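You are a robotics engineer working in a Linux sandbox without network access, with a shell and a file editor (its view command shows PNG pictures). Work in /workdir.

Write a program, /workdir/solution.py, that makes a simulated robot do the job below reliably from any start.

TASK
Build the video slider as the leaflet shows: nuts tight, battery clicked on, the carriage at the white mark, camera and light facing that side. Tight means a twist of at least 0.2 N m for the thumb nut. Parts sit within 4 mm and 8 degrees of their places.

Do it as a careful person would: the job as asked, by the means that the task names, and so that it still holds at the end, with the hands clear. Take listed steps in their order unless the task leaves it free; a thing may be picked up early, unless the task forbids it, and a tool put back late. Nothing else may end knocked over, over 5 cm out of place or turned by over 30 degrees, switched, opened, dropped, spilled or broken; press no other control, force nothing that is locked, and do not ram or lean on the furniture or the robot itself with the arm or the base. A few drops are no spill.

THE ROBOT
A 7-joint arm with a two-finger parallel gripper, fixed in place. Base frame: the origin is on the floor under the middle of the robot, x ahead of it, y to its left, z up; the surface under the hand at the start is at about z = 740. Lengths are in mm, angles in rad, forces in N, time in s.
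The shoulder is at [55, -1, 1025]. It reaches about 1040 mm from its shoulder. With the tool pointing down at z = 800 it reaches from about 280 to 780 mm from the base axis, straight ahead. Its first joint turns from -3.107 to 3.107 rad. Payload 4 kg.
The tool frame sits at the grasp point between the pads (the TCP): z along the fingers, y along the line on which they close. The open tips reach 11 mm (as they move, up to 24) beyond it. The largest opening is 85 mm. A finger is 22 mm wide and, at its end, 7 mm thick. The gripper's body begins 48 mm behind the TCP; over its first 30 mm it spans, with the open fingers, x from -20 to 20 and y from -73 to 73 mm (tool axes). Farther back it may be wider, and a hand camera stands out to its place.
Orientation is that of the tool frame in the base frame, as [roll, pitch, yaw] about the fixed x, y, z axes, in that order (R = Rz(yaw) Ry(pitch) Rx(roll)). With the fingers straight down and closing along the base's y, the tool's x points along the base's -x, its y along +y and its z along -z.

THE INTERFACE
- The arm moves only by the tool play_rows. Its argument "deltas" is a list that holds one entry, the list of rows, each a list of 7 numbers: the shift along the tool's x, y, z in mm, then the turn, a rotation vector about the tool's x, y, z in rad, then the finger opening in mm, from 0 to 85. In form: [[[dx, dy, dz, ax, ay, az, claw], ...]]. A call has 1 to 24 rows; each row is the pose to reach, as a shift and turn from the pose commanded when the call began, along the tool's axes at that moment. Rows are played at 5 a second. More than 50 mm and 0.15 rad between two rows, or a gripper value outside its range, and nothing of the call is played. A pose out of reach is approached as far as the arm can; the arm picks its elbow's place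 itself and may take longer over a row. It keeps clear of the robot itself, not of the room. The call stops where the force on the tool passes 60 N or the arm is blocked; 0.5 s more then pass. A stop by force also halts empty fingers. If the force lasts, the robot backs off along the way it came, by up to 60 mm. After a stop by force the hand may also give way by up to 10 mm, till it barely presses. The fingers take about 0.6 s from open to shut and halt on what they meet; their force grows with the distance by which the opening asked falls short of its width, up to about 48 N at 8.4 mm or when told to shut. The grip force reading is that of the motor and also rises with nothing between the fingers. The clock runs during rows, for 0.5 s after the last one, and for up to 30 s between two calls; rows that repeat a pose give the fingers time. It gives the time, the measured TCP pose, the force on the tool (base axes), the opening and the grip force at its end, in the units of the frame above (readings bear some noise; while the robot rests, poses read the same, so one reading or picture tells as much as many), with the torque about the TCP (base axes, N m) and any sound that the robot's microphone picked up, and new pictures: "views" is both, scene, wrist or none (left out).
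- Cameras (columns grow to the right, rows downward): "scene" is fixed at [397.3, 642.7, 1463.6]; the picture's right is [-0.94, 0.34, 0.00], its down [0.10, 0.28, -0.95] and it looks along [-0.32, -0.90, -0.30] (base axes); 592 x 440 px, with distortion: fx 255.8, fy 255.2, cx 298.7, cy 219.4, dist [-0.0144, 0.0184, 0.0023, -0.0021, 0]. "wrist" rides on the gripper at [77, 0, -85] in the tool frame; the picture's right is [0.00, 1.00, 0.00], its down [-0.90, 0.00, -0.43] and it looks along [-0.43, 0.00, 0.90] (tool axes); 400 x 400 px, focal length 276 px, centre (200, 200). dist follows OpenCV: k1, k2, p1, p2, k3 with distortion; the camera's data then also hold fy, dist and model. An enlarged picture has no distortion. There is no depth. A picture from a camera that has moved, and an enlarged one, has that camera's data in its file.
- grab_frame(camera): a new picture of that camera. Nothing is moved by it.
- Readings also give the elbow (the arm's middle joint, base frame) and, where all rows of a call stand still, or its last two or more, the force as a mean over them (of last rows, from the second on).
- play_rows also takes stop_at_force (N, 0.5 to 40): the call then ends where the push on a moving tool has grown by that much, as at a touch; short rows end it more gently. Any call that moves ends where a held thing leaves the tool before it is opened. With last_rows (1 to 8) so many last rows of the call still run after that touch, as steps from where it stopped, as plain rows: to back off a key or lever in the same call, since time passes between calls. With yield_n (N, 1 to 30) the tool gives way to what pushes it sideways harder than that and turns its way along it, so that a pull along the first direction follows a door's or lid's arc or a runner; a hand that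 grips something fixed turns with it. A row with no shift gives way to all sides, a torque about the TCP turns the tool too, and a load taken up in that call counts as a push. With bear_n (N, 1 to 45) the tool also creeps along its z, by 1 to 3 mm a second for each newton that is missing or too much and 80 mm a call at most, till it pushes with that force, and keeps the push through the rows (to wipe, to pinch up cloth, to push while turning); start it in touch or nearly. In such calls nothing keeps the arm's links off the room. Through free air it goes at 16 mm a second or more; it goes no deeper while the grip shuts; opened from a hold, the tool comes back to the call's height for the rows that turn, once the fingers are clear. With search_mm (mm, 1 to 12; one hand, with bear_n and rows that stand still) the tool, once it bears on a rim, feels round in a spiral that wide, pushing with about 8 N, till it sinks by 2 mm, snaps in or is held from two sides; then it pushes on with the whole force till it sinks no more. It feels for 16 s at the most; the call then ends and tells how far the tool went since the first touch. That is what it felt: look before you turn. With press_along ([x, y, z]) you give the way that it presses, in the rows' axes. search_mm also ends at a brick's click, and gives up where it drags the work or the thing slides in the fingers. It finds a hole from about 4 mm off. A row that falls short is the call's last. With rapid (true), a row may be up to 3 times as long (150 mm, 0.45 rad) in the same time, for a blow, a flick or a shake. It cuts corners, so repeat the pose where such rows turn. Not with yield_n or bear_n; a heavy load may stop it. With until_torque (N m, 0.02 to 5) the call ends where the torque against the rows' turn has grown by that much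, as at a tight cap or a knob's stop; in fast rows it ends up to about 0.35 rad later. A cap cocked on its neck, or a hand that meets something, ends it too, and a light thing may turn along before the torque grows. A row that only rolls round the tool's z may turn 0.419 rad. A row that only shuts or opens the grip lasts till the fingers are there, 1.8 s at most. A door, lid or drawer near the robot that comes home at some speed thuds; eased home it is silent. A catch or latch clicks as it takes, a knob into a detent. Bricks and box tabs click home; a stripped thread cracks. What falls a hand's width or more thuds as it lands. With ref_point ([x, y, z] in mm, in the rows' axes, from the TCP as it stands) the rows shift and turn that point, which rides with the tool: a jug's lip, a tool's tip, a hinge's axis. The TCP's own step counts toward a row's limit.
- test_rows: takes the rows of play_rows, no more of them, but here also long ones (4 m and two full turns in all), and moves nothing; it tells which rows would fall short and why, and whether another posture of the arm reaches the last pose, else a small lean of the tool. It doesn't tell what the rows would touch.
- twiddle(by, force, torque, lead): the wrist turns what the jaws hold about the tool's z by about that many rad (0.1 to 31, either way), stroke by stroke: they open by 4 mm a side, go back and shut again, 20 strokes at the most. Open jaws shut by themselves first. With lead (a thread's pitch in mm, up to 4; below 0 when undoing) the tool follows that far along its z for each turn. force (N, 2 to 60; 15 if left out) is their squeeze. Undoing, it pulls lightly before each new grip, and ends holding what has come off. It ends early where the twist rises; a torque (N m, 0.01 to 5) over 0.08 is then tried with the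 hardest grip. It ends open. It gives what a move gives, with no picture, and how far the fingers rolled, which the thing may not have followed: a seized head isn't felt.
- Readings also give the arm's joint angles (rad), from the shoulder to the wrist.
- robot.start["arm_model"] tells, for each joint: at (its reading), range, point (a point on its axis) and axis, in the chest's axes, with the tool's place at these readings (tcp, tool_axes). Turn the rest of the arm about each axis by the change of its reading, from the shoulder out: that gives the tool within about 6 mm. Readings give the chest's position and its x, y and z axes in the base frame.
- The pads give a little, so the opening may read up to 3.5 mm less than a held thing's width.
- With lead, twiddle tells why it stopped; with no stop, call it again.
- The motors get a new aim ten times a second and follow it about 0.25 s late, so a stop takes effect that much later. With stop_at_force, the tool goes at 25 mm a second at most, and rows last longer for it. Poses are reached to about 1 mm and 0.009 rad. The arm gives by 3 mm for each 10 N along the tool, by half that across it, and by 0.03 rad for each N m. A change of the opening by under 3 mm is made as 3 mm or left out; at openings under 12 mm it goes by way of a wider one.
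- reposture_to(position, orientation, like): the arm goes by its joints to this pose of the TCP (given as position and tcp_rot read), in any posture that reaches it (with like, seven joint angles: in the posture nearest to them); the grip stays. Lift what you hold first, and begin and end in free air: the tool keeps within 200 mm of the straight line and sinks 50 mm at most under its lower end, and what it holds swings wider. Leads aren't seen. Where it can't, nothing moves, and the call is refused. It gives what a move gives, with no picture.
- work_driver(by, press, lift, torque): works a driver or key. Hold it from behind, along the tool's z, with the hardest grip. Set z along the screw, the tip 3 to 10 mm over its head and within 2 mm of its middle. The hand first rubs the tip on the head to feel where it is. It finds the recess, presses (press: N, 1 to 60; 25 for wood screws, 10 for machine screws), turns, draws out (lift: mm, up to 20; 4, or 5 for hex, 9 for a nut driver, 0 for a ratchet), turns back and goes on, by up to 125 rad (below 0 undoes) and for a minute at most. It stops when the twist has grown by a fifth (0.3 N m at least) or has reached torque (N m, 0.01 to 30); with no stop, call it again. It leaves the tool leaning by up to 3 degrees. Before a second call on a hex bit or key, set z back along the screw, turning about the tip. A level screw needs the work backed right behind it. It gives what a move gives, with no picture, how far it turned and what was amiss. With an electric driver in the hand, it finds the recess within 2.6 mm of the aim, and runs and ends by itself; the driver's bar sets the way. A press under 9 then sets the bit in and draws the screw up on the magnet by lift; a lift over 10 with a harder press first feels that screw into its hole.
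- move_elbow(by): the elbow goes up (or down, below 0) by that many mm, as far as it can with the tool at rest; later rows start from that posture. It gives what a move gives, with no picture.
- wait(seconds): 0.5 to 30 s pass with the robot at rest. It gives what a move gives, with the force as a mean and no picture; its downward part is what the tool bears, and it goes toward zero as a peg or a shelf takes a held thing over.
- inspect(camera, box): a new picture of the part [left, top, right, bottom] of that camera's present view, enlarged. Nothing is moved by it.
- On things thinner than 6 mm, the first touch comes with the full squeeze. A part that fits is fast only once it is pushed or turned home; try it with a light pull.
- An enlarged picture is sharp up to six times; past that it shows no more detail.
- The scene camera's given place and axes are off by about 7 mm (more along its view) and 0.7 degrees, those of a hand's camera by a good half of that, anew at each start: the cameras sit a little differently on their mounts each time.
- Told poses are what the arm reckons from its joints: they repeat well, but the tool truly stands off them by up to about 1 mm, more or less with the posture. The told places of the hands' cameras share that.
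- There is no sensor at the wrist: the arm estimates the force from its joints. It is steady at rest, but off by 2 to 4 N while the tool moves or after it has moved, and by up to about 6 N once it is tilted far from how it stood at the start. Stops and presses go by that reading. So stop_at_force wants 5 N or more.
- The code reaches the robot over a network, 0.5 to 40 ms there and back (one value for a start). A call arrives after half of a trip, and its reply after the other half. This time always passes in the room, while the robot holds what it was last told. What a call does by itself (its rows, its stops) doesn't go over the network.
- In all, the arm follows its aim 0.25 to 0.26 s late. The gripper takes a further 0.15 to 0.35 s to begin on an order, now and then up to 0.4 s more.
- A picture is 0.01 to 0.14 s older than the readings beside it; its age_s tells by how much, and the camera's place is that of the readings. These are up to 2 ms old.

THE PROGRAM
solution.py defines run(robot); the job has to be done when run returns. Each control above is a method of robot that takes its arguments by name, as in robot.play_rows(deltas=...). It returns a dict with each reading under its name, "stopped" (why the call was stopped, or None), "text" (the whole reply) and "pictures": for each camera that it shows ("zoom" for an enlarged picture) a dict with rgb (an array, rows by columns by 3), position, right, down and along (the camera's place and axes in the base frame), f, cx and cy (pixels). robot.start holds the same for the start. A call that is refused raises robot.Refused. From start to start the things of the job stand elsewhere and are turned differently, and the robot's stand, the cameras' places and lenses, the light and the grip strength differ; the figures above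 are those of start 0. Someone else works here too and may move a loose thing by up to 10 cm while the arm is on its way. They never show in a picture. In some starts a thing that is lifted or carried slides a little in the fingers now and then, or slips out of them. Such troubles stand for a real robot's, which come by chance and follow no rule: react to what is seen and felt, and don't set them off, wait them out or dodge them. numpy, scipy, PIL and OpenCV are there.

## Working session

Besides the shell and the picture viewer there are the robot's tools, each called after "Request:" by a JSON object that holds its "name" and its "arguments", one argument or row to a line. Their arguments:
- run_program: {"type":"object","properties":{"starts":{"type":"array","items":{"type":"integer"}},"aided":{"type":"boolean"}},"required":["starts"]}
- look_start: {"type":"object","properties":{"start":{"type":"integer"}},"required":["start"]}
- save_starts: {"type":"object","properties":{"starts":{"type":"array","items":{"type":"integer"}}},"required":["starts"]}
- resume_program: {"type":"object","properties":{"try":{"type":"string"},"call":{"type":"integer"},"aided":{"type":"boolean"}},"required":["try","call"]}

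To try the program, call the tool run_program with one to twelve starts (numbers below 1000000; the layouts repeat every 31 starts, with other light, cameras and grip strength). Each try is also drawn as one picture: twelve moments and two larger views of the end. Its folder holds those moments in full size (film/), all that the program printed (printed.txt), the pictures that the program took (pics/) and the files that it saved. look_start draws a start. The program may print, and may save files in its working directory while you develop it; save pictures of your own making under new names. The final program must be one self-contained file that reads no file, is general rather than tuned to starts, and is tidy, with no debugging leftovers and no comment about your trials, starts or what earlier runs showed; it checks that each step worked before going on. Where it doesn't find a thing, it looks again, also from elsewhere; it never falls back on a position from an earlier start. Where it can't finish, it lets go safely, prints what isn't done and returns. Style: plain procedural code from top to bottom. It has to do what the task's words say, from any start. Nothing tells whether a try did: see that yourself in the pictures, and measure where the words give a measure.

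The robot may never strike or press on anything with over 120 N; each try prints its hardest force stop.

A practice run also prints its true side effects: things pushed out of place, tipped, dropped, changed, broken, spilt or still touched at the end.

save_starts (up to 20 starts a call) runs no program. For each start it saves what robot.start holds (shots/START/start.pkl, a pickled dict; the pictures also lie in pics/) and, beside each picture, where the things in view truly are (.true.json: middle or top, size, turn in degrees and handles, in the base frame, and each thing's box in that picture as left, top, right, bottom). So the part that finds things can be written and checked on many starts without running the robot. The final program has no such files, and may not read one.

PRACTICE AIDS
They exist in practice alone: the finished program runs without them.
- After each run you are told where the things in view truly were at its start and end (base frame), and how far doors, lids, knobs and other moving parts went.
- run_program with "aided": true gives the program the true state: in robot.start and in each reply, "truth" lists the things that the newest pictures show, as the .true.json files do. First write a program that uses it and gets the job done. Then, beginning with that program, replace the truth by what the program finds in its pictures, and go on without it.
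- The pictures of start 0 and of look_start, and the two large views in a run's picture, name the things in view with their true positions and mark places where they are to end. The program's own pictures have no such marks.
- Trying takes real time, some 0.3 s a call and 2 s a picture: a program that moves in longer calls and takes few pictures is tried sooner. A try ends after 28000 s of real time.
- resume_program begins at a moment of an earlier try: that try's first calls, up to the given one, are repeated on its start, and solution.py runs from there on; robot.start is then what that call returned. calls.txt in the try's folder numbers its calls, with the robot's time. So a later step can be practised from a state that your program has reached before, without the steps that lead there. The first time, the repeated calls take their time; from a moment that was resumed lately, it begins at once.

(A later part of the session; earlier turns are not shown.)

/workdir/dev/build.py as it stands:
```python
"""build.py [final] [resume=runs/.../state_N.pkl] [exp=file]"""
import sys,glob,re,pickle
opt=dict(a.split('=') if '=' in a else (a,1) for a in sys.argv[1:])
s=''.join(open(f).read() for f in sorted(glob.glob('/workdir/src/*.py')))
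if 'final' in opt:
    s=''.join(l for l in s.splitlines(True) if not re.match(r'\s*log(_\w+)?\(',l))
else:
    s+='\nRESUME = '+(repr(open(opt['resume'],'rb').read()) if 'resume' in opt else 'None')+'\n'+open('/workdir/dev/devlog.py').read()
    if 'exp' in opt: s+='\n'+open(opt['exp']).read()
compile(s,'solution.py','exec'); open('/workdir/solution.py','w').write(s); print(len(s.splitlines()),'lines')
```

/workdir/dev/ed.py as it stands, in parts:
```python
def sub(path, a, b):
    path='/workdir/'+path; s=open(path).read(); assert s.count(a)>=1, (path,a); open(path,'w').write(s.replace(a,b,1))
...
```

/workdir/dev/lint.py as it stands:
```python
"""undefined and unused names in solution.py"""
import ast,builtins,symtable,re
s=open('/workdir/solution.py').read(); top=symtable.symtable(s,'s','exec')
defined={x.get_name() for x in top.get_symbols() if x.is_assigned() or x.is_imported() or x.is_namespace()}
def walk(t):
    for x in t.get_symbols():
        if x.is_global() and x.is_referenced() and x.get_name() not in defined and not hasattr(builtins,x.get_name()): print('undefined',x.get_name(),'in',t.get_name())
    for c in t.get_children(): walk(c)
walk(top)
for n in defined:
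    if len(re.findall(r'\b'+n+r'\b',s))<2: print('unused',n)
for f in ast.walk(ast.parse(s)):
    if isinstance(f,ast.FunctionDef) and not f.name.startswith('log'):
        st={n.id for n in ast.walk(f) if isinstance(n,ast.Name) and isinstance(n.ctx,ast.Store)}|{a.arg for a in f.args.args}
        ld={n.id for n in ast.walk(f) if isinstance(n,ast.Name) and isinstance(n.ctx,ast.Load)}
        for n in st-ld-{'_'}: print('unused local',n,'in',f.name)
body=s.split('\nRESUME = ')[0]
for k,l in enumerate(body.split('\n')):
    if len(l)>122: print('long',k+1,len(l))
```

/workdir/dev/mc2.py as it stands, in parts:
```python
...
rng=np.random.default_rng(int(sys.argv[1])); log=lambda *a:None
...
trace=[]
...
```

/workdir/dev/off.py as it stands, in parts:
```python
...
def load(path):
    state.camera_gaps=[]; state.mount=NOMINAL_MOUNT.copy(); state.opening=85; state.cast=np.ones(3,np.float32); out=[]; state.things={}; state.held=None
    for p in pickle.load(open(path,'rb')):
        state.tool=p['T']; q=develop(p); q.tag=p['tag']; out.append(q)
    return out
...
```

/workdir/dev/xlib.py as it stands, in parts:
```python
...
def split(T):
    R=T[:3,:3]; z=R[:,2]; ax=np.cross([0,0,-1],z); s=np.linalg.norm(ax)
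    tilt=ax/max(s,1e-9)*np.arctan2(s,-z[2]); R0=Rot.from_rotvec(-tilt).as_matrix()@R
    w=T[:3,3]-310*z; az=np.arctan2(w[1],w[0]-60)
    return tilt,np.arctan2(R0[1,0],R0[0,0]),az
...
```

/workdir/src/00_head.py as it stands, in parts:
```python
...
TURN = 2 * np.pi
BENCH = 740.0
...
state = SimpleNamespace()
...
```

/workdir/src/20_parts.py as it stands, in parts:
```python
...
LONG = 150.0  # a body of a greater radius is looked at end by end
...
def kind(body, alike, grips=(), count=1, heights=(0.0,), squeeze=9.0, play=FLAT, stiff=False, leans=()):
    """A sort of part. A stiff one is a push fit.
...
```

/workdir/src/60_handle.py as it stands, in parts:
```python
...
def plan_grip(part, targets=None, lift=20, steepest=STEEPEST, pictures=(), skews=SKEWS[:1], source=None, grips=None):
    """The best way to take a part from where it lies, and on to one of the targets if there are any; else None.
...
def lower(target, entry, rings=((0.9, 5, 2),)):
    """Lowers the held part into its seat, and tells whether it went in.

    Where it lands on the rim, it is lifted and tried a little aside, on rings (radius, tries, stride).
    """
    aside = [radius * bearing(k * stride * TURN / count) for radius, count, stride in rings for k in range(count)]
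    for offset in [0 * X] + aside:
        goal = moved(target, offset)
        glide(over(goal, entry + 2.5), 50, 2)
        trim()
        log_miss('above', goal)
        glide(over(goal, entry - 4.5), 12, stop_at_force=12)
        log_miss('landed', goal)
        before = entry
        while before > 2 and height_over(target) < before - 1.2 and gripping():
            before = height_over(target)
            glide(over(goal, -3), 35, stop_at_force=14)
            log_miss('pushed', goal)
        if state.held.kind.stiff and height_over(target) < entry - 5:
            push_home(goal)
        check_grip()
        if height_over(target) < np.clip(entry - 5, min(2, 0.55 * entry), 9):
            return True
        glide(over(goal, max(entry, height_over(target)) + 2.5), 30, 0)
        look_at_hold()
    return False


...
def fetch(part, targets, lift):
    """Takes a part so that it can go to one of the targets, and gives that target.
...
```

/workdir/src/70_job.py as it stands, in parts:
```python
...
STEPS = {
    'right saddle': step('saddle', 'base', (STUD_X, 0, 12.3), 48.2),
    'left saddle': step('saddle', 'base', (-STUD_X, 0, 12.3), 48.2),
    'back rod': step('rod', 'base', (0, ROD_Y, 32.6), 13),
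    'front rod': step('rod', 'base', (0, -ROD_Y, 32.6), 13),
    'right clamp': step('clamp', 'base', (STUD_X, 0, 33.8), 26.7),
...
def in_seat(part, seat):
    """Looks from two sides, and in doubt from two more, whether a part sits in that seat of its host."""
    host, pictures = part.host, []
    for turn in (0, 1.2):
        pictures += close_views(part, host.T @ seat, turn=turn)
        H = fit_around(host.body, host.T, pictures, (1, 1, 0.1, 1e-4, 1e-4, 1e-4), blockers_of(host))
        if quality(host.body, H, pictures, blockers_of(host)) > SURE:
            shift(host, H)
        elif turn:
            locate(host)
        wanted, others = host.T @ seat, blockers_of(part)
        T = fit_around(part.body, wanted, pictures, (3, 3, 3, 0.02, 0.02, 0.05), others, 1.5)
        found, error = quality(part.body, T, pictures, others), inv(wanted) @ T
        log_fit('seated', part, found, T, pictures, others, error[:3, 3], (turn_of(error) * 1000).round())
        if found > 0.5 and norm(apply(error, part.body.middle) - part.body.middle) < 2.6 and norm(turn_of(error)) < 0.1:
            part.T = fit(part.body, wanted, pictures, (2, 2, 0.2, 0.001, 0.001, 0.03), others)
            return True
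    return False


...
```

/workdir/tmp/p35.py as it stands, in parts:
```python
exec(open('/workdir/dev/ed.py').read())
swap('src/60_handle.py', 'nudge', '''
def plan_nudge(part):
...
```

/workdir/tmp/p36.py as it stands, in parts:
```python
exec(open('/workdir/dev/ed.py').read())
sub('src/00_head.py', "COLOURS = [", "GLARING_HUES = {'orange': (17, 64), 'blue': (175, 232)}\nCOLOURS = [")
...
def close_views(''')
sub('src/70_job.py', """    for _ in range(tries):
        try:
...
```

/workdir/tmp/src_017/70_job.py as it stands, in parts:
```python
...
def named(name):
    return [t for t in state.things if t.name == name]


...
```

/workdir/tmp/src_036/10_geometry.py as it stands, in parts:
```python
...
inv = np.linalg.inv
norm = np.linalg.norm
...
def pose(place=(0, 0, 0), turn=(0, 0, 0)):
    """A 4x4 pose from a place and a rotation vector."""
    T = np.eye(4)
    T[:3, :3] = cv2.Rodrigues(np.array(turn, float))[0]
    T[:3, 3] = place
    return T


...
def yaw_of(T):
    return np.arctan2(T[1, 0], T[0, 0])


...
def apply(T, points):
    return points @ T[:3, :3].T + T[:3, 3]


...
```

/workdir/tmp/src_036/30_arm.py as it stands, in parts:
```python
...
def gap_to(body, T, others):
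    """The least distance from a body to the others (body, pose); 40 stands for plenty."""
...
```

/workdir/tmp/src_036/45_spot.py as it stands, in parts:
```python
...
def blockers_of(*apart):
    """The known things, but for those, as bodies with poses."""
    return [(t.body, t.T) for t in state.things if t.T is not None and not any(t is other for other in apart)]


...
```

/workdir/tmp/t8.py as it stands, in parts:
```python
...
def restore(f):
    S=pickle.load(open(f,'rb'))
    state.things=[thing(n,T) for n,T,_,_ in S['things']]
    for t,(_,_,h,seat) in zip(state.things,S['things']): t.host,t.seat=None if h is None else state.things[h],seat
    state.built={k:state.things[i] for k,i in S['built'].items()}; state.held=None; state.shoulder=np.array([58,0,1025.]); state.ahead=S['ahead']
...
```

```bash
cd /workdir && cat > tmp/p37.py <<'EOF'
exec(open('/workdir/dev/ed.py').read())
sub('src/60_handle.py', "np.clip(entry - 5, min(2, 0.55 * entry), 9)", "np.clip(entry / 3, min(2, 0.55 * entry), 9)")
sub('src/70_job.py', '''    """Looks from two sides, and in doubt from two more, whether a part sits in that seat of its host."""
    host, pictures = part.host, []
''', '''    """Looks from two sides, and in doubt from two more, whether a part sits in that seat of its host.

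    A long part needs more proof, since one of its ends alone gives half of it.
    """
    host, pictures, sure = part.host, [], 0.68 if part.body.radius > LONG else 0.5
''')
sub('src/70_job.py', "if found > 0.5 and norm(apply(error", "if found > sure and norm(apply(error")
EOF
python3 tmp/p37.py; cat > dev/mc3.py <<'EOF'
"""Upright parts anywhere in the spread of the layouts, among the other parts: mc3.py SEED SECONDS"""
import sys
exec(open('/workdir/dev/mc2.py').read().split('for k,(title')[0])
from collections import Counter; C=Counter()
runs=[r for r in sorted(glob.glob('/workdir/runs/0[12][8926]_*')+glob.glob('/workdir/runs/03[24]_*')) if len(glob.glob(r+'/state_*'))>=21]
small=['saddle','clamp','nut','level','riser','drive','camera','light','microphone','battery','windscreen']
def flat(T): return pose((*T[:2,3],0),Z*yaw_of(T))
def files(run): return sorted(glob.glob(run+'/state_*.pkl'),key=lambda f:int(f.split('_')[-1][:-4]))
runs=[r for r in runs if 'work_area' in pickle.load(open(files(r)[0],'rb'))['extra']]
t00=time.time()
while time.time()-t00<float(sys.argv[2]):
    k=rng.integers(20); title,job=list(STEPS.items())[k]
    if job.name not in small: continue
    run=runs[rng.integers(len(runs))]; f=files(run)[k]; restore(f); W=pickle.load(open(f,'rb'))['extra']['work_area']
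    part=[t for t in named(job.name) if t.host is None][0]; host=state.built[job.host]; L=flat(named('leaflet')[0].T)
    for _ in range(300):
        p=apply(L,np.array([rng.uniform(-380,380),rng.uniform(-140,110),0])); part.T=pose((*p[:2],BENCH),Z*rng.uniform(0,TURN)); r=norm(p[:2]-(58,0))
        if r<925 and gap_to(part.body,part.T,blockers_of(part))>14 and gap_to(part.body,part.T,[(t.body,t.T) for t in named('leaflet')])>20: break
    state.work_area=cv2.convexHull(np.vstack([W,apply(part.T,part.body.cloud)[:,:2]]).astype(np.float32))[:,0]
    if plan_grip(part): C['ok']+=1; continue
    trace.clear(); t0=time.time(); T0=part.T
    try: fetch(part,[host.T@job.seat@S for S in part.kind.alike],job.entry+10); res='solved'
    except Trouble as e: res='FAIL'; pickle.dump((f,job.name,T0,title),open(f'/workdir/tmp/fail_{sys.argv[1]}_{C["FAIL"]}.pkl','wb'))
    C[res]+=1
    print(res,job.name,'r',round(r),'leaflet',apply(inv(L),p)[:2].round(),trace,f'{time.time()-t0:.0f}s',flush=True)
print(C)
EOF
(OMP_NUM_THREADS=1 timeout 560 python3 dev/mc3.py 1 420 > tmp/o1.txt 2>&1 &  OMP_NUM_THREADS=1 timeout 560 python3 dev/mc3.py 2 420 > tmp/o2.txt 2>&1; wait); cut -c1-200 tmp/o1.txt tmp/o2.txt | grep -v "^solved" ; grep -h "^solved" tmp/o1.txt tmp/o2.txt | grep nudge | cut -c1-200
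```

```text
FAIL riser r 892 leaflet [-259.   98.] ['nudge None'] 8s
FAIL level r 893 leaflet [248.  94.] ['nudge None', 'win w32 0.39>0.39', 'nudge None'] 102s
FAIL battery r 895 leaflet [-261.  103.] ['nudge None'] 9s
FAIL nut r 860 leaflet [254.  99.] ['nudge None', 'mic w16 0.39>0.39', 'nudge None'] 96s
Counter({'ok': 315, 'solved': 16, 'FAIL': 4})
FAIL clamp r 913 leaflet [-271.   83.] ['nudge None'] 9s
Counter({'ok': 582, 'solved': 40, 'FAIL': 1})
solved clamp r 870 leaflet [295.  86.] ['nudge [-103.  -42.]', 'cla w59 0.39>0.39'] 10s
solved saddle r 898 leaflet [-308.   87.] ['nudge [19.  8.]', 'sad w24 0.65>0.65', 'sad w24 0.00>0.00', 'sad w59 0.00>0.00'] 19s
solved riser r 895 leaflet [-256.   78.] ['nudge [-88.  68.]', 'ris w36 0.26>0.26'] 7s
solved clamp r 882 leaflet [-275.   68.] ['nudge [-37.  48.]', 'cla w24 0.39>0.39'] 14s
solved saddle r 906 leaflet [304.  86.] ['nudge [ -5. -41.]', 'sad w24 0.65>0.65', 'sad w59 0.00>0.00'] 7s
solved clamp r 920 leaflet [304.  81.] ['nudge [-103.   42.]', 'cla w59 0.65>0.65', 'cla w59 0.13>0.13'] 10s
solved saddle r 911 leaflet [-298.   99.] ['nudge [-5. 41.]', 'sad w24 0.52>0.52', 'sad w24 0.00>0.00', 'sad w24 0.00>0.00', 'sad w59 0.00>0.00'] 18s
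solved saddle r 862 leaflet [284.  71.] ['nudge None', 'mic w16 0.52>0.52', 'sad w59 0.55>0.52s', 'sad w59 0.00>0.00'] 21s
solved camera r 889 leaflet [264.  89.] ['nudge [-68. -88.]', 'cam w49 0.39>0.39'] 6s
solved clamp r 917 leaflet [303. 109.] ['nudge [-21.  -3.]', 'cla w59 0.65>0.65', 'cla w59 0.00>0.00'] 5s
solved camera r 895 leaflet [-272.   64.] ['nudge [-5. 41.]', 'cam w49 0.52>0.52'] 4s
solved camera r 878 leaflet [-273.   84.] ['nudge [ 8. 60.]', 'cam w49 0.52>0.52'] 10s
solved saddle r 887 leaflet [308.  90.] ['nudge None', 'mic w16 0.52>0.52', 'sad w59 0.66>0.65s', 'sad w59 0.00>0.00'] 20s
solved saddle r 861 leaflet [274.  73.] ['nudge [-3. 21.]', 'sad w24 0.65>0.65', 'sad w59 0.13>0.13'] 11s
solved riser r 870 leaflet [275.  82.] ['nudge [-49.  64.]', 'ris w36 0.39>0.39'] 11s
```

```bash
cd /workdir && python3 dev/build.py final && python3 dev/lint.py; python3 dev/build.py
```

```text
2166 lines
2352 lines
```

Request:
{"name": "run_program", "arguments": {
  "starts": [23,27,51,52,53,54,55,56,57,58,59,60]
}}

```text
start 23: the program ran to its end; ended at 1904 s after 755 calls; force stops 0; side effects: none; picture: runs/038_start23/film.png
truly, at the start (base frame, mm): slider base middle [448.0, -392.0, 770.0], turned -135.0 degrees; rod saddle middle [570.0, -121.0, 750.0], turned -171.0 degrees; slider rod middle [294.0, -193.0, 759.0], turned -135.0 degrees; rod clamp middle [573.0, -400.0, 748.0], turned -87.0 degrees; rod saddle middle [478.0, -144.0, 750.0], turned 131.0 degrees; slider rod middle [327.0, -227.0, 759.0], turned -135.0 degrees; rod clamp middle [598.0, -47.0, 748.0], turned 25.0 degrees; carriage middle [401.0, -281.0, 753.0], turned -134.0 degrees; bubble level middle [546.0, 32.0, 748.0], turned -90.0 degrees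; camera riser middle [636.0, -206.0, 756.0], turned -172.0 degrees; mini camera middle [275.0, -563.0, 764.0], turned 93.0 degrees; accessory post middle [185.0, -406.0, 780.0], turned -127.0 degrees; accessory post middle [146.0, -458.0, 780.0], turned -127.0 degrees; memory drive middle [106.0, -563.0, 766.0], turned -168.0 degrees; microphone middle [219.0, -638.0, 770.0], turned -124.0 degrees; windscreen middle [499.0, -484.0, 761.0], turned -65.0 degrees
truly, at the end (base frame, mm): slider base middle [448.0, -392.0, 770.0], turned -135.0 degrees; rod saddle middle [335.0, -504.0, 762.0], turned -135.0 degrees; slider rod middle [461.0, -406.0, 772.0], turned -135.0 degrees; rod clamp middle [562.0, -281.0, 780.0], turned -137.0 degrees; rod saddle middle [561.0, -281.0, 762.0], turned -135.0 degrees; slider rod middle [436.0, -380.0, 772.0], turned -135.0 degrees; rod clamp middle [335.0, -505.0, 780.0], turned 43.0 degrees; carriage middle [449.0, -393.0, 787.0], turned -135.0 degrees; bubble level middle [484.0, -359.0, 803.0], turned -126.0 degrees; camera riser middle [450.0, -393.0, 808.0], turned -45.0 degrees; mini camera middle [446.0, -388.0, 840.0], turned -135.0 degrees; accessory post middle [506.0, -336.0, 819.0], turned -135.0 degrees; memory drive middle [417.0, -425.0, 810.0], turned 44.0 degrees; microphone middle [506.0, -336.0, 868.0], turned -45.0 degrees; windscreen middle [507.0, -336.0, 889.0], turned 163.0 degrees; cube light middle [390.0, -446.0, 860.0], turned -135.0 degrees
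The slider is built.

start 27: the program ran to its end; ended at 2193 s after 870 calls; force stops 0; side effects: none; picture: runs/038_start27/film.png
truly, at the start (base frame, mm): slider base middle [544.0, -368.0, 770.0], turned -135.0 degrees; rod saddle middle [694.0, -106.0, 750.0], turned 62.0 degrees; slider rod middle [381.0, -192.0, 759.0], turned -131.0 degrees; rod clamp middle [891.0, -297.0, 748.0], turned 84.0 degrees; rod saddle middle [589.0, -93.0, 750.0], turned 148.0 degrees; slider rod middle [530.0, -480.0, 747.0], turned 47.0 degrees; rod clamp middle [637.0, 4.0, 748.0], turned 56.0 degrees; carriage middle [480.0, -286.0, 753.0], turned -132.0 degrees; bubble level middle [711.0, -321.0, 748.0], turned 31.0 degrees; camera riser middle [652.0, -157.0, 756.0], turned 115.0 degrees; mini camera middle [365.0, -395.0, 764.0], turned 111.0 degrees; accessory post middle [257.0, -401.0, 780.0], turned -124.0 degrees; accessory post middle [221.0, -455.0, 780.0], turned -124.0 degrees; memory drive middle [350.0, -553.0, 766.0], turned -84.0 degrees; microphone middle [159.0, -570.0, 770.0], turned -24.0 degrees; windscreen middle [104.0, -471.0, 761.0], turned 179.0 degrees
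truly, at the end (base frame, mm): slider base middle [544.0, -367.0, 770.0], turned -135.0 degrees; rod saddle middle [432.0, -480.0, 762.0], turned -135.0 degrees; slider rod middle [557.0, -381.0, 772.0], turned -135.0 degrees; rod clamp middle [657.0, -255.0, 780.0], turned 44.0 degrees; rod saddle middle [657.0, -254.0, 762.0], turned 45.0 degrees; slider rod middle [532.0, -355.0, 772.0], turned 45.0 degrees; rod clamp middle [432.0, -480.0, 780.0], turned -137.0 degrees; carriage middle [545.0, -368.0, 787.0], turned -135.0 degrees; bubble level middle [580.0, -334.0, 803.0], turned -36.0 degrees; camera riser middle [546.0, -367.0, 808.0], turned -135.0 degrees; mini camera middle [541.0, -363.0, 840.0], turned -135.0 degrees; accessory post middle [602.0, -311.0, 819.0], turned 133.0 degrees; accessory post middle [489.0, -424.0, 819.0], turned 45.0 degrees; memory drive middle [513.0, -400.0, 810.0], turned -135.0 degrees; microphone middle [602.0, -311.0, 868.0], turned 43.0 degrees; windscreen middle [602.0, -311.0, 889.0], turned -72.0 degrees
Trouble: the saddle is no longer where it was.
Trouble: a move was stopped (stopped in row 7: the held thing left the tool; the commanded pose is now the measured one).
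Trouble: a move was stopped (stopped in row 5: the held thing left the tool; the commanded pose is now the measured one).
The slider is built.

start 51: the program ran to its end; ended at 2116 s after 843 calls; force stops 0; side effects: none; picture: runs/038_start51/film.png
truly, at the start (base frame, mm): slider base middle [490.0, 363.0, 770.0], turned -47.0 degrees; rod saddle middle [169.0, 395.0, 750.0], turned -43.0 degrees; slider rod middle [221.0, 239.0, 747.0], turned 133.0 degrees; rod clamp middle [229.0, 572.0, 748.0], turned -27.0 degrees; rod saddle middle [272.0, 403.0, 750.0], turned 162.0 degrees; slider rod middle [344.0, 238.0, 759.0], turned -45.0 degrees; rod clamp middle [431.0, 594.0, 748.0], turned -126.0 degrees; carriage middle [396.0, 286.0, 753.0], turned -46.0 degrees; bubble level middle [482.0, 627.0, 748.0], turned 35.0 degrees; camera riser middle [150.0, 476.0, 756.0], turned -155.0 degrees; mini camera middle [640.0, 182.0, 764.0], turned -50.0 degrees; accessory post middle [526.0, 87.0, 780.0], turned -42.0 degrees; accessory post middle [574.0, 44.0, 780.0], turned -42.0 degrees; memory drive middle [703.0, 220.0, 766.0], turned -136.0 degrees; microphone middle [728.0, 139.0, 770.0], turned 149.0 degrees; windscreen middle [662.0, 8.0, 761.0], turned -62.0 degrees
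truly, at the end (base frame, mm): slider base middle [490.0, 363.0, 770.0], turned -47.0 degrees; rod saddle middle [600.0, 247.0, 762.0], turned 134.0 degrees; slider rod middle [477.0, 351.0, 772.0], turned 133.0 degrees; rod clamp middle [381.0, 479.0, 780.0], turned -48.0 degrees; rod saddle middle [381.0, 478.0, 762.0], turned -47.0 degrees; slider rod middle [504.0, 375.0, 772.0], turned 133.0 degrees; rod clamp middle [600.0, 247.0, 780.0], turned 132.0 degrees; carriage middle [491.0, 363.0, 787.0], turned -47.0 degrees; bubble level middle [458.0, 399.0, 803.0], turned -18.0 degrees; camera riser middle [491.0, 363.0, 808.0], turned 43.0 degrees; mini camera middle [487.0, 359.0, 840.0], turned -47.0 degrees; accessory post middle [436.0, 422.0, 819.0], turned 133.0 degrees; accessory post middle [546.0, 305.0, 819.0], turned 133.0 degrees; memory drive middle [523.0, 330.0, 810.0], turned 134.0 degrees; microphone middle [436.0, 422.0, 868.0], turned -137.0 degrees; windscreen middle [436.0, 422.0, 889.0], turned -9.0 degrees
Trouble: the saddle is no longer where it was.
Trouble: a move was stopped (stopped in row 22: the held thing left the tool; the commanded pose is now the measured one).
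Trouble: a move was stopped (stopped in row 5: the held thing left the tool; the commanded pose is now the measured one).
The slider is built.

start 52: the program ran to its end; ended at 1931 s after 782 calls; force stops 0; side effects: none; picture: runs/038_start52/film.png
truly, at the start (base frame, mm): slider base middle [434.0, -389.0, 770.0], turned -136.0 degrees; rod saddle middle [488.0, -77.0, 750.0], turned 23.0 degrees; slider rod middle [287.0, -235.0, 759.0], turned -132.0 degrees; rod clamp middle [728.0, -197.0, 748.0], turned -162.0 degrees; rod saddle middle [559.0, -58.0, 750.0], turned 75.0 degrees; slider rod middle [322.0, -267.0, 759.0], turned -132.0 degrees; rod clamp middle [540.0, -149.0, 748.0], turned 17.0 degrees; carriage middle [365.0, -330.0, 753.0], turned -137.0 degrees; bubble level middle [615.0, -274.0, 748.0], turned 70.0 degrees; camera riser middle [497.0, -455.0, 756.0], turned -78.0 degrees; mini camera middle [316.0, -600.0, 764.0], turned -114.0 degrees; accessory post middle [151.0, -464.0, 780.0], turned -139.0 degrees; accessory post middle [103.0, -506.0, 780.0], turned -139.0 degrees; memory drive middle [277.0, -428.0, 766.0], turned 67.0 degrees; microphone middle [374.0, -774.0, 770.0], turned -8.0 degrees; windscreen middle [-18.0, -577.0, 761.0], turned 127.0 degrees
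truly, at the end (base frame, mm): slider base middle [434.0, -389.0, 770.0], turned -136.0 degrees; rod saddle middle [547.0, -279.0, 762.0], turned 44.0 degrees; slider rod middle [447.0, -402.0, 772.0], turned 44.0 degrees; rod clamp middle [549.0, -279.0, 780.0], turned 43.0 degrees; rod saddle middle [319.0, -500.0, 762.0], turned 44.0 degrees; slider rod middle [421.0, -376.0, 772.0], turned -136.0 degrees; rod clamp middle [320.0, -500.0, 780.0], turned -137.0 degrees; carriage middle [434.0, -390.0, 787.0], turned -136.0 degrees; mini camera middle [430.0, -386.0, 840.0], turned -136.0 degrees; accessory post middle [376.0, -446.0, 819.0], turned 44.0 degrees; memory drive middle [401.0, -422.0, 810.0], turned 44.0 degrees; microphone middle [492.0, -334.0, 868.0], turned 45.0 degrees; windscreen middle [492.0, -335.0, 889.0], turned 179.0 degrees; cube light middle [374.0, -443.0, 860.0], turned -136.0 degrees; colour filter middle [366.0, -435.0, 870.0], turned -136.0 degrees; thumb nut middle [548.0, -279.0, 796.0], turned -105.0 degrees
Trouble: the nut is no longer where it was.
The slider is built.

start 53: the program ran to its end; ended at 1958 s after 780 calls; force stops 0; side effects: none; picture: runs/038_start53/film.png
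truly, at the start (base frame, mm): slider base middle [521.0, -429.0, 770.0], turned -140.0 degrees; rod saddle middle [633.0, -137.0, 750.0], turned -93.0 degrees; slider rod middle [335.0, -229.0, 759.0], turned -134.0 degrees; rod clamp middle [732.0, -265.0, 748.0], turned -4.0 degrees; rod saddle middle [563.0, -15.0, 750.0], turned -139.0 degrees; slider rod middle [370.0, -262.0, 759.0], turned -134.0 degrees; rod clamp middle [522.0, -199.0, 748.0], turned 153.0 degrees; carriage middle [406.0, -361.0, 753.0], turned -141.0 degrees; bubble level middle [682.0, -392.0, 748.0], turned -51.0 degrees; camera riser middle [508.0, -80.0, 756.0], turned 31.0 degrees; mini camera middle [365.0, -604.0, 764.0], turned -144.0 degrees; accessory post middle [223.0, -463.0, 780.0], turned -135.0 degrees; accessory post middle [177.0, -509.0, 780.0], turned -135.0 degrees; memory drive middle [218.0, -630.0, 766.0], turned -41.0 degrees; microphone middle [302.0, -650.0, 770.0], turned -99.0 degrees; windscreen middle [242.0, -737.0, 761.0], turned 79.0 degrees
truly, at the end (base frame, mm): slider base middle [521.0, -429.0, 770.0], turned -140.0 degrees; rod saddle middle [642.0, -326.0, 762.0], turned 40.0 degrees; slider rod middle [533.0, -444.0, 772.0], turned -140.0 degrees; rod clamp middle [643.0, -327.0, 780.0], turned 38.0 degrees; rod saddle middle [401.0, -533.0, 762.0], turned 41.0 degrees; slider rod middle [510.0, -416.0, 772.0], turned -140.0 degrees; rod clamp middle [401.0, -532.0, 780.0], turned 39.0 degrees; carriage middle [523.0, -429.0, 787.0], turned -140.0 degrees; bubble level middle [560.0, -398.0, 803.0], turned -149.0 degrees; camera riser middle [523.0, -430.0, 808.0], turned -140.0 degrees; mini camera middle [519.0, -425.0, 840.0], turned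 -139.0 degrees; accessory post middle [584.0, -377.0, 819.0], turned -139.0 degrees; accessory post middle [462.0, -481.0, 819.0], turned -49.0 degrees; memory drive middle [488.0, -459.0, 810.0], turned -139.0 degrees; microphone middle [584.0, -377.0, 868.0], turned -139.0 degrees; windscreen middle [584.0, -378.0, 889.0], turned 86.0 degrees
The slider is built.

start 54: the program ran to its end; ended at 1920 s after 781 calls; force stops 0; side effects: none; picture: runs/038_start54/film.png
truly, at the start (base frame, mm): slider base middle [448.0, -392.0, 770.0], turned -135.0 degrees; rod saddle middle [570.0, -122.0, 750.0], turned -171.0 degrees; slider rod middle [294.0, -193.0, 759.0], turned -135.0 degrees; rod clamp middle [573.0, -400.0, 748.0], turned -87.0 degrees; rod saddle middle [478.0, -144.0, 750.0], turned 131.0 degrees; slider rod middle [327.0, -228.0, 759.0], turned -135.0 degrees; rod clamp middle [598.0, -47.0, 748.0], turned 25.0 degrees; carriage middle [401.0, -281.0, 753.0], turned -134.0 degrees; bubble level middle [546.0, 32.0, 748.0], turned -90.0 degrees; camera riser middle [636.0, -206.0, 756.0], turned -172.0 degrees; mini camera middle [275.0, -564.0, 764.0], turned 93.0 degrees; accessory post middle [185.0, -406.0, 780.0], turned -127.0 degrees; accessory post middle [146.0, -458.0, 780.0], turned -127.0 degrees; memory drive middle [106.0, -563.0, 766.0], turned -168.0 degrees; microphone middle [219.0, -638.0, 770.0], turned -124.0 degrees; windscreen middle [499.0, -484.0, 761.0], turned -65.0 degrees
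truly, at the end (base frame, mm): slider base middle [447.0, -392.0, 770.0], turned -135.0 degrees; rod saddle middle [334.0, -504.0, 762.0], turned -135.0 degrees; slider rod middle [460.0, -406.0, 772.0], turned -135.0 degrees; rod clamp middle [335.0, -504.0, 780.0], turned -137.0 degrees; rod saddle middle [561.0, -280.0, 762.0], turned 45.0 degrees; slider rod middle [435.0, -380.0, 772.0], turned -135.0 degrees; rod clamp middle [561.0, -280.0, 780.0], turned 43.0 degrees; carriage middle [449.0, -392.0, 787.0], turned -135.0 degrees; bubble level middle [483.0, -358.0, 803.0], turned -125.0 degrees; camera riser middle [449.0, -393.0, 808.0], turned -45.0 degrees; mini camera middle [444.0, -389.0, 840.0], turned -135.0 degrees; accessory post middle [505.0, -336.0, 819.0], turned -135.0 degrees; accessory post middle [392.0, -449.0, 819.0], turned -135.0 degrees; memory drive middle [416.0, -425.0, 810.0], turned 45.0 degrees; microphone middle [506.0, -336.0, 868.0], turned -45.0 degrees; windscreen middle [506.0, -337.0, 889.0], turned -70.0 degrees
The slider is built.

start 55: the program ran to its end; ended at 1916 s after 755 calls; force stops 0; side effects: none; picture: runs/038_start55/film.png
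truly, at the start (base frame, mm): slider base middle [480.0, -466.0, 770.0], turned -137.0 degrees; rod saddle middle [496.0, -61.0, 750.0], turned 13.0 degrees; slider rod middle [290.0, -279.0, 759.0], turned -136.0 degrees; rod clamp middle [492.0, -240.0, 748.0], turned -112.0 degrees; rod saddle middle [672.0, -144.0, 750.0], turned -128.0 degrees; slider rod middle [324.0, -314.0, 759.0], turned -136.0 degrees; rod clamp middle [733.0, -277.0, 748.0], turned 104.0 degrees; carriage middle [398.0, -369.0, 753.0], turned -126.0 degrees; bubble level middle [683.0, -325.0, 748.0], turned 26.0 degrees; camera riser middle [596.0, -198.0, 756.0], turned -30.0 degrees; mini camera middle [343.0, -682.0, 764.0], turned 66.0 degrees; accessory post middle [155.0, -512.0, 780.0], turned -131.0 degrees; accessory post middle [112.0, -561.0, 780.0], turned -131.0 degrees; memory drive middle [5.0, -554.0, 766.0], turned 133.0 degrees; microphone middle [257.0, -605.0, 770.0], turned 47.0 degrees; windscreen middle [283.0, -781.0, 761.0], turned 83.0 degrees
truly, at the end (base frame, mm): slider base middle [479.0, -465.0, 770.0], turned -137.0 degrees; rod saddle middle [597.0, -357.0, 762.0], turned -138.0 degrees; slider rod middle [492.0, -479.0, 772.0], turned -137.0 degrees; rod clamp middle [597.0, -358.0, 780.0], turned -139.0 degrees; rod saddle middle [362.0, -574.0, 762.0], turned 43.0 degrees; slider rod middle [468.0, -452.0, 772.0], turned 43.0 degrees; rod clamp middle [363.0, -574.0, 780.0], turned 41.0 degrees; carriage middle [480.0, -466.0, 787.0], turned -137.0 degrees; bubble level middle [515.0, -434.0, 803.0], turned 93.0 degrees; camera riser middle [480.0, -467.0, 808.0], turned 43.0 degrees; mini camera middle [476.0, -462.0, 840.0], turned -137.0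 degrees; accessory post middle [539.0, -412.0, 819.0], turned 133.0 degrees; accessory post middle [421.0, -521.0, 819.0], turned 43.0 degrees; memory drive middle [446.0, -498.0, 810.0], turned -137.0 degrees; microphone middle [539.0, -412.0, 868.0], turned 43.0 degrees; windscreen middle [539.0, -412.0, 889.0], turned 103.0 degrees
The slider is built.

start 56: the program ran to its end; ended at 1930 s after 772 calls; force stops 0; side effects: none; picture: runs/038_start56/film.png
truly, at the start (base frame, mm): slider base middle [403.0, -438.0, 770.0], turned -135.0 degrees; rod saddle middle [603.0, -154.0, 750.0], turned -142.0 degrees; slider rod middle [215.0, -281.0, 759.0], turned -137.0 degrees; rod clamp middle [494.0, -99.0, 748.0], turned 24.0 degrees; rod saddle middle [525.0, -205.0, 750.0], turned -175.0 degrees; slider rod middle [248.0, -316.0, 759.0], turned -137.0 degrees; rod clamp middle [449.0, -247.0, 748.0], turned 81.0 degrees; carriage middle [345.0, -340.0, 753.0], turned -136.0 degrees; bubble level middle [457.0, -496.0, 748.0], turned -118.0 degrees; camera riser middle [600.0, -264.0, 756.0], turned 2.0 degrees; mini camera middle [256.0, -681.0, 764.0], turned 152.0 degrees; accessory post middle [122.0, -503.0, 780.0], turned -133.0 degrees; accessory post middle [78.0, -551.0, 780.0], turned -133.0 degrees; memory drive middle [205.0, -444.0, 766.0], turned -177.0 degrees; microphone middle [335.0, -711.0, 770.0], turned 96.0 degrees; windscreen middle [99.0, -777.0, 761.0], turned -73.0 degrees
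truly, at the end (base frame, mm): slider base middle [403.0, -439.0, 770.0], turned -135.0 degrees; rod saddle middle [291.0, -552.0, 762.0], turned 45.0 degrees; slider rod middle [417.0, -452.0, 772.0], turned -135.0 degrees; rod clamp middle [291.0, -552.0, 780.0], turned 43.0 degrees; rod saddle middle [516.0, -326.0, 762.0], turned -135.0 degrees; slider rod middle [392.0, -426.0, 772.0], turned 45.0 degrees; rod clamp middle [516.0, -327.0, 780.0], turned 43.0 degrees; carriage middle [404.0, -439.0, 787.0], turned -135.0 degrees; bubble level middle [438.0, -405.0, 803.0], turned -100.0 degrees; camera riser middle [405.0, -440.0, 808.0], turned 45.0 degrees; mini camera middle [400.0, -435.0, 840.0], turned -135.0 degrees; accessory post middle [461.0, -383.0, 819.0], turned -135.0 degrees; accessory post middle [348.0, -496.0, 819.0], turned 135.0 degrees; memory drive middle [372.0, -472.0, 810.0], turned 45.0 degrees; microphone middle [461.0, -383.0, 868.0], turned 135.0 degrees; windscreen middle [461.0, -384.0, 889.0], turned -42.0 degrees
The slider is built.

start 57: the program ran to its end; ended at 2006 s after 813 calls; force stops 0; side effects: none; picture: runs/038_start57/film.png
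truly, at the start (base frame, mm): slider base middle [509.0, -474.0, 770.0], turned -135.0 degrees; rod saddle middle [505.0, -157.0, 750.0], turned 155.0 degrees; slider rod middle [346.0, -310.0, 759.0], turned -135.0 degrees; rod clamp middle [696.0, -257.0, 748.0], turned -120.0 degrees; rod saddle middle [602.0, -166.0, 750.0], turned 148.0 degrees; slider rod middle [314.0, -289.0, 747.0], turned -133.0 degrees; rod clamp middle [561.0, -90.0, 748.0], turned -14.0 degrees; carriage middle [391.0, -437.0, 753.0], turned -129.0 degrees; bubble level middle [693.0, -350.0, 748.0], turned -2.0 degrees; camera riser middle [538.0, -237.0, 756.0], turned 100.0 degrees; mini camera middle [352.0, -711.0, 764.0], turned 21.0 degrees; accessory post middle [263.0, -552.0, 780.0], turned -133.0 degrees; accessory post middle [218.0, -599.0, 780.0], turned -133.0 degrees; memory drive middle [266.0, -800.0, 766.0], turned 158.0 degrees; microphone middle [622.0, -482.0, 770.0], turned 103.0 degrees; windscreen middle [434.0, -671.0, 761.0], turned -114.0 degrees
truly, at the end (base frame, mm): slider base middle [509.0, -474.0, 770.0], turned -135.0 degrees; rod saddle middle [621.0, -362.0, 762.0], turned -135.0 degrees; slider rod middle [523.0, -486.0, 772.0], turned 45.0 degrees; rod clamp middle [622.0, -362.0, 780.0], turned 43.0 degrees; rod saddle middle [397.0, -586.0, 762.0], turned 45.0 degrees; slider rod middle [497.0, -461.0, 772.0], turned -135.0 degrees; rod clamp middle [397.0, -587.0, 780.0], turned 44.0 degrees; carriage middle [510.0, -474.0, 787.0], turned -135.0 degrees; bubble level middle [544.0, -441.0, 803.0], turned -149.0 degrees; camera riser middle [510.0, -474.0, 808.0], turned 45.0 degrees; mini camera middle [506.0, -470.0, 840.0], turned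 -135.0 degrees; accessory post middle [567.0, -418.0, 819.0], turned 135.0 degrees; accessory post middle [453.0, -531.0, 819.0], turned 135.0 degrees; memory drive middle [478.0, -507.0, 810.0], turned -135.0 degrees; microphone middle [567.0, -418.0, 868.0], turned 135.0 degrees; windscreen middle [568.0, -418.0, 889.0], turned -101.0 degrees
Trouble: a move was stopped (stopped in row 6: the held thing left the tool; the commanded pose is now the measured one).
Trouble: a move was stopped (stopped in row 4: the held thing left the tool; the commanded pose is now the measured one).
The slider is built.

start 58: the program ran to its end; ended at 2256 s after 884 calls; force stops 0; side effects: none; picture: runs/038_start58/film.png
truly, at the start (base frame, mm): slider base middle [544.0, -368.0, 770.0], turned -135.0 degrees; rod saddle middle [694.0, -106.0, 750.0], turned 62.0 degrees; slider rod middle [381.0, -192.0, 759.0], turned -131.0 degrees; rod saddle middle [589.0, -93.0, 750.0], turned 148.0 degrees; slider rod middle [530.0, -480.0, 747.0], turned 47.0 degrees; rod clamp middle [637.0, 4.0, 748.0], turned 56.0 degrees; carriage middle [480.0, -287.0, 753.0], turned -132.0 degrees; bubble level middle [710.0, -321.0, 748.0], turned 31.0 degrees; camera riser middle [652.0, -157.0, 756.0], turned 115.0 degrees; mini camera middle [365.0, -395.0, 764.0], turned 111.0 degrees; accessory post middle [257.0, -401.0, 780.0], turned -124.0 degrees; accessory post middle [220.0, -455.0, 780.0], turned -124.0 degrees; memory drive middle [350.0, -553.0, 766.0], turned -84.0 degrees; microphone middle [159.0, -570.0, 770.0], turned -24.0 degrees; windscreen middle [104.0, -471.0, 761.0], turned 179.0 degrees; cube light middle [264.0, -592.0, 762.0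], turned -165.0 degrees
truly, at the end (base frame, mm): slider base middle [544.0, -368.0, 770.0], turned -135.0 degrees; rod saddle middle [432.0, -481.0, 762.0], turned 45.0 degrees; slider rod middle [557.0, -381.0, 772.0], turned -135.0 degrees; rod clamp middle [433.0, -480.0, 780.0], turned 43.0 degrees; rod saddle middle [657.0, -255.0, 762.0], turned -135.0 degrees; slider rod middle [533.0, -355.0, 772.0], turned -135.0 degrees; rod clamp middle [657.0, -256.0, 780.0], turned 43.0 degrees; carriage middle [546.0, -368.0, 787.0], turned -135.0 degrees; bubble level middle [580.0, -334.0, 803.0], turned -23.0 degrees; mini camera middle [542.0, -364.0, 840.0], turned -133.0 degrees; accessory post middle [490.0, -424.0, 819.0], turned 45.0 degrees; memory drive middle [514.0, -400.0, 810.0], turned -135.0 degrees; microphone middle [603.0, -311.0, 868.0], turned 46.0 degrees; windscreen middle [603.0, -311.0, 889.0], turned -57.0 degrees; cube light middle [487.0, -422.0, 860.0], turned -135.0 degrees; colour filter middle [479.0, -413.0, 870.0], turned 46.0 degrees
Trouble: the camera is no longer where it was.
The slider is built.

start 59: the program ran to its end; ended at 1935 s after 785 calls; force stops 0; side effects: none; picture: runs/038_start59/film.png
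truly, at the start (base frame, mm): slider base middle [537.0, -441.0, 770.0], turned -136.0 degrees; rod saddle middle [672.0, -110.0, 750.0], turned -139.0 degrees; slider rod middle [386.0, -259.0, 759.0], turned -134.0 degrees; rod clamp middle [851.0, -390.0, 748.0], turned 32.0 degrees; rod saddle middle [633.0, -171.0, 750.0], turned 126.0 degrees; slider rod middle [420.0, -293.0, 759.0], turned -134.0 degrees; rod clamp middle [863.0, -295.0, 748.0], turned -114.0 degrees; carriage middle [486.0, -352.0, 753.0], turned -135.0 degrees; bubble level middle [606.0, -255.0, 748.0], turned -8.0 degrees; camera riser middle [754.0, -319.0, 756.0], turned -53.0 degrees; mini camera middle [397.0, -634.0, 764.0], turned -1.0 degrees; accessory post middle [227.0, -507.0, 780.0], turned -121.0 degrees; accessory post middle [193.0, -562.0, 780.0], turned -121.0 degrees; memory drive middle [216.0, -669.0, 766.0], turned 141.0 degrees; microphone middle [362.0, -758.0, 770.0], turned 82.0 degrees; windscreen middle [534.0, -567.0, 761.0], turned -11.0 degrees
truly, at the end (base frame, mm): slider base middle [536.0, -440.0, 770.0], turned -136.0 degrees; rod saddle middle [652.0, -331.0, 762.0], turned -137.0 degrees; slider rod middle [525.0, -427.0, 772.0], turned 43.0 degrees; rod clamp middle [652.0, -331.0, 780.0], turned 42.0 degrees; rod saddle middle [421.0, -550.0, 762.0], turned -136.0 degrees; slider rod middle [549.0, -454.0, 772.0], turned -136.0 degrees; rod clamp middle [422.0, -549.0, 780.0], turned -138.0 degrees; carriage middle [537.0, -441.0, 787.0], turned -136.0 degrees; bubble level middle [572.0, -407.0, 803.0], turned 89.0 degrees; camera riser middle [537.0, -441.0, 808.0], turned -137.0 degrees; mini camera middle [533.0, -437.0, 840.0],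 turned -137.0 degrees; accessory post middle [595.0, -386.0, 819.0], turned -137.0 degrees; accessory post middle [479.0, -496.0, 819.0], turned 43.0 degrees; memory drive middle [504.0, -472.0, 810.0], turned -136.0 degrees; microphone middle [595.0, -386.0, 868.0], turned 133.0 degrees; windscreen middle [595.0, -386.0, 889.0], turned 14.0 degrees
The slider is built.

start 60: the program ran to its end; ended at 1964 s after 791 calls; force stops 0; side effects: none; picture: runs/038_start60/film.png
truly, at the start (base frame, mm): slider base middle [504.0, -410.0, 770.0], turned -132.0 degrees; rod saddle middle [564.0, -112.0, 750.0], turned -63.0 degrees; slider rod middle [334.0, -253.0, 759.0], turned -132.0 degrees; rod clamp middle [537.0, -211.0, 748.0], turned 50.0 degrees; rod saddle middle [628.0, -198.0, 750.0], turned -101.0 degrees; slider rod middle [369.0, -286.0, 759.0], turned -132.0 degrees; rod clamp middle [743.0, -213.0, 748.0], turned -160.0 degrees; carriage middle [429.0, -332.0, 753.0], turned -133.0 degrees; bubble level middle [643.0, -97.0, 748.0], turned -135.0 degrees; camera riser middle [677.0, -263.0, 756.0], turned -33.0 degrees; mini camera middle [315.0, -588.0, 764.0], turned 91.0 degrees; accessory post middle [208.0, -448.0, 780.0], turned -131.0 degrees; accessory post middle [165.0, -497.0, 780.0], turned -131.0 degrees; memory drive middle [443.0, -601.0, 766.0], turned -168.0 degrees; microphone middle [572.0, -455.0, 770.0], turned -91.0 degrees; windscreen middle [259.0, -638.0, 761.0], turned 134.0 degrees
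truly, at the end (base frame, mm): slider base middle [504.0, -409.0, 770.0], turned -132.0 degrees; rod saddle middle [398.0, -527.0, 762.0], turned 48.0 degrees; slider rod middle [492.0, -397.0, 772.0], turned -132.0 degrees; rod clamp middle [397.0, -528.0, 780.0], turned 46.0 degrees; rod saddle middle [611.0, -292.0, 762.0], turned 48.0 degrees; slider rod middle [518.0, -422.0, 772.0], turned -132.0 degrees; rod clamp middle [611.0, -293.0, 780.0], turned 46.0 degrees; carriage middle [505.0, -409.0, 787.0], turned -132.0 degrees; bubble level middle [538.0, -374.0, 803.0], turned -134.0 degrees; camera riser middle [506.0, -410.0, 808.0], turned 138.0 degrees; mini camera middle [501.0, -406.0, 840.0], turned -132.0 degrees; accessory post middle [559.0, -350.0, 819.0], turned 138.0 degrees; accessory post middle [451.0, -469.0, 819.0], turned -42.0 degrees; memory drive middle [475.0, -443.0, 810.0], turned -132.0 degrees; microphone middle [559.0, -351.0, 868.0], turned -132.0 degrees; windscreen middle [560.0, -351.0, 889.0], turned -133.0 degrees
Trouble: a move was stopped (stopped in row 5: the held thing left the tool; the commanded pose is now the measured one).
Trouble: a move was stopped (stopped in row 2: the held thing left the tool; the commanded pose is now the measured one).
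The slider is built.
```

```bash
cd /workdir && python3 dev/build.py final && python3 dev/lint.py && wc -l solution.py && grep -n "log(\|pickle\|open(" solution.py | head
```

```text
2166 lines
2166 solution.py
```

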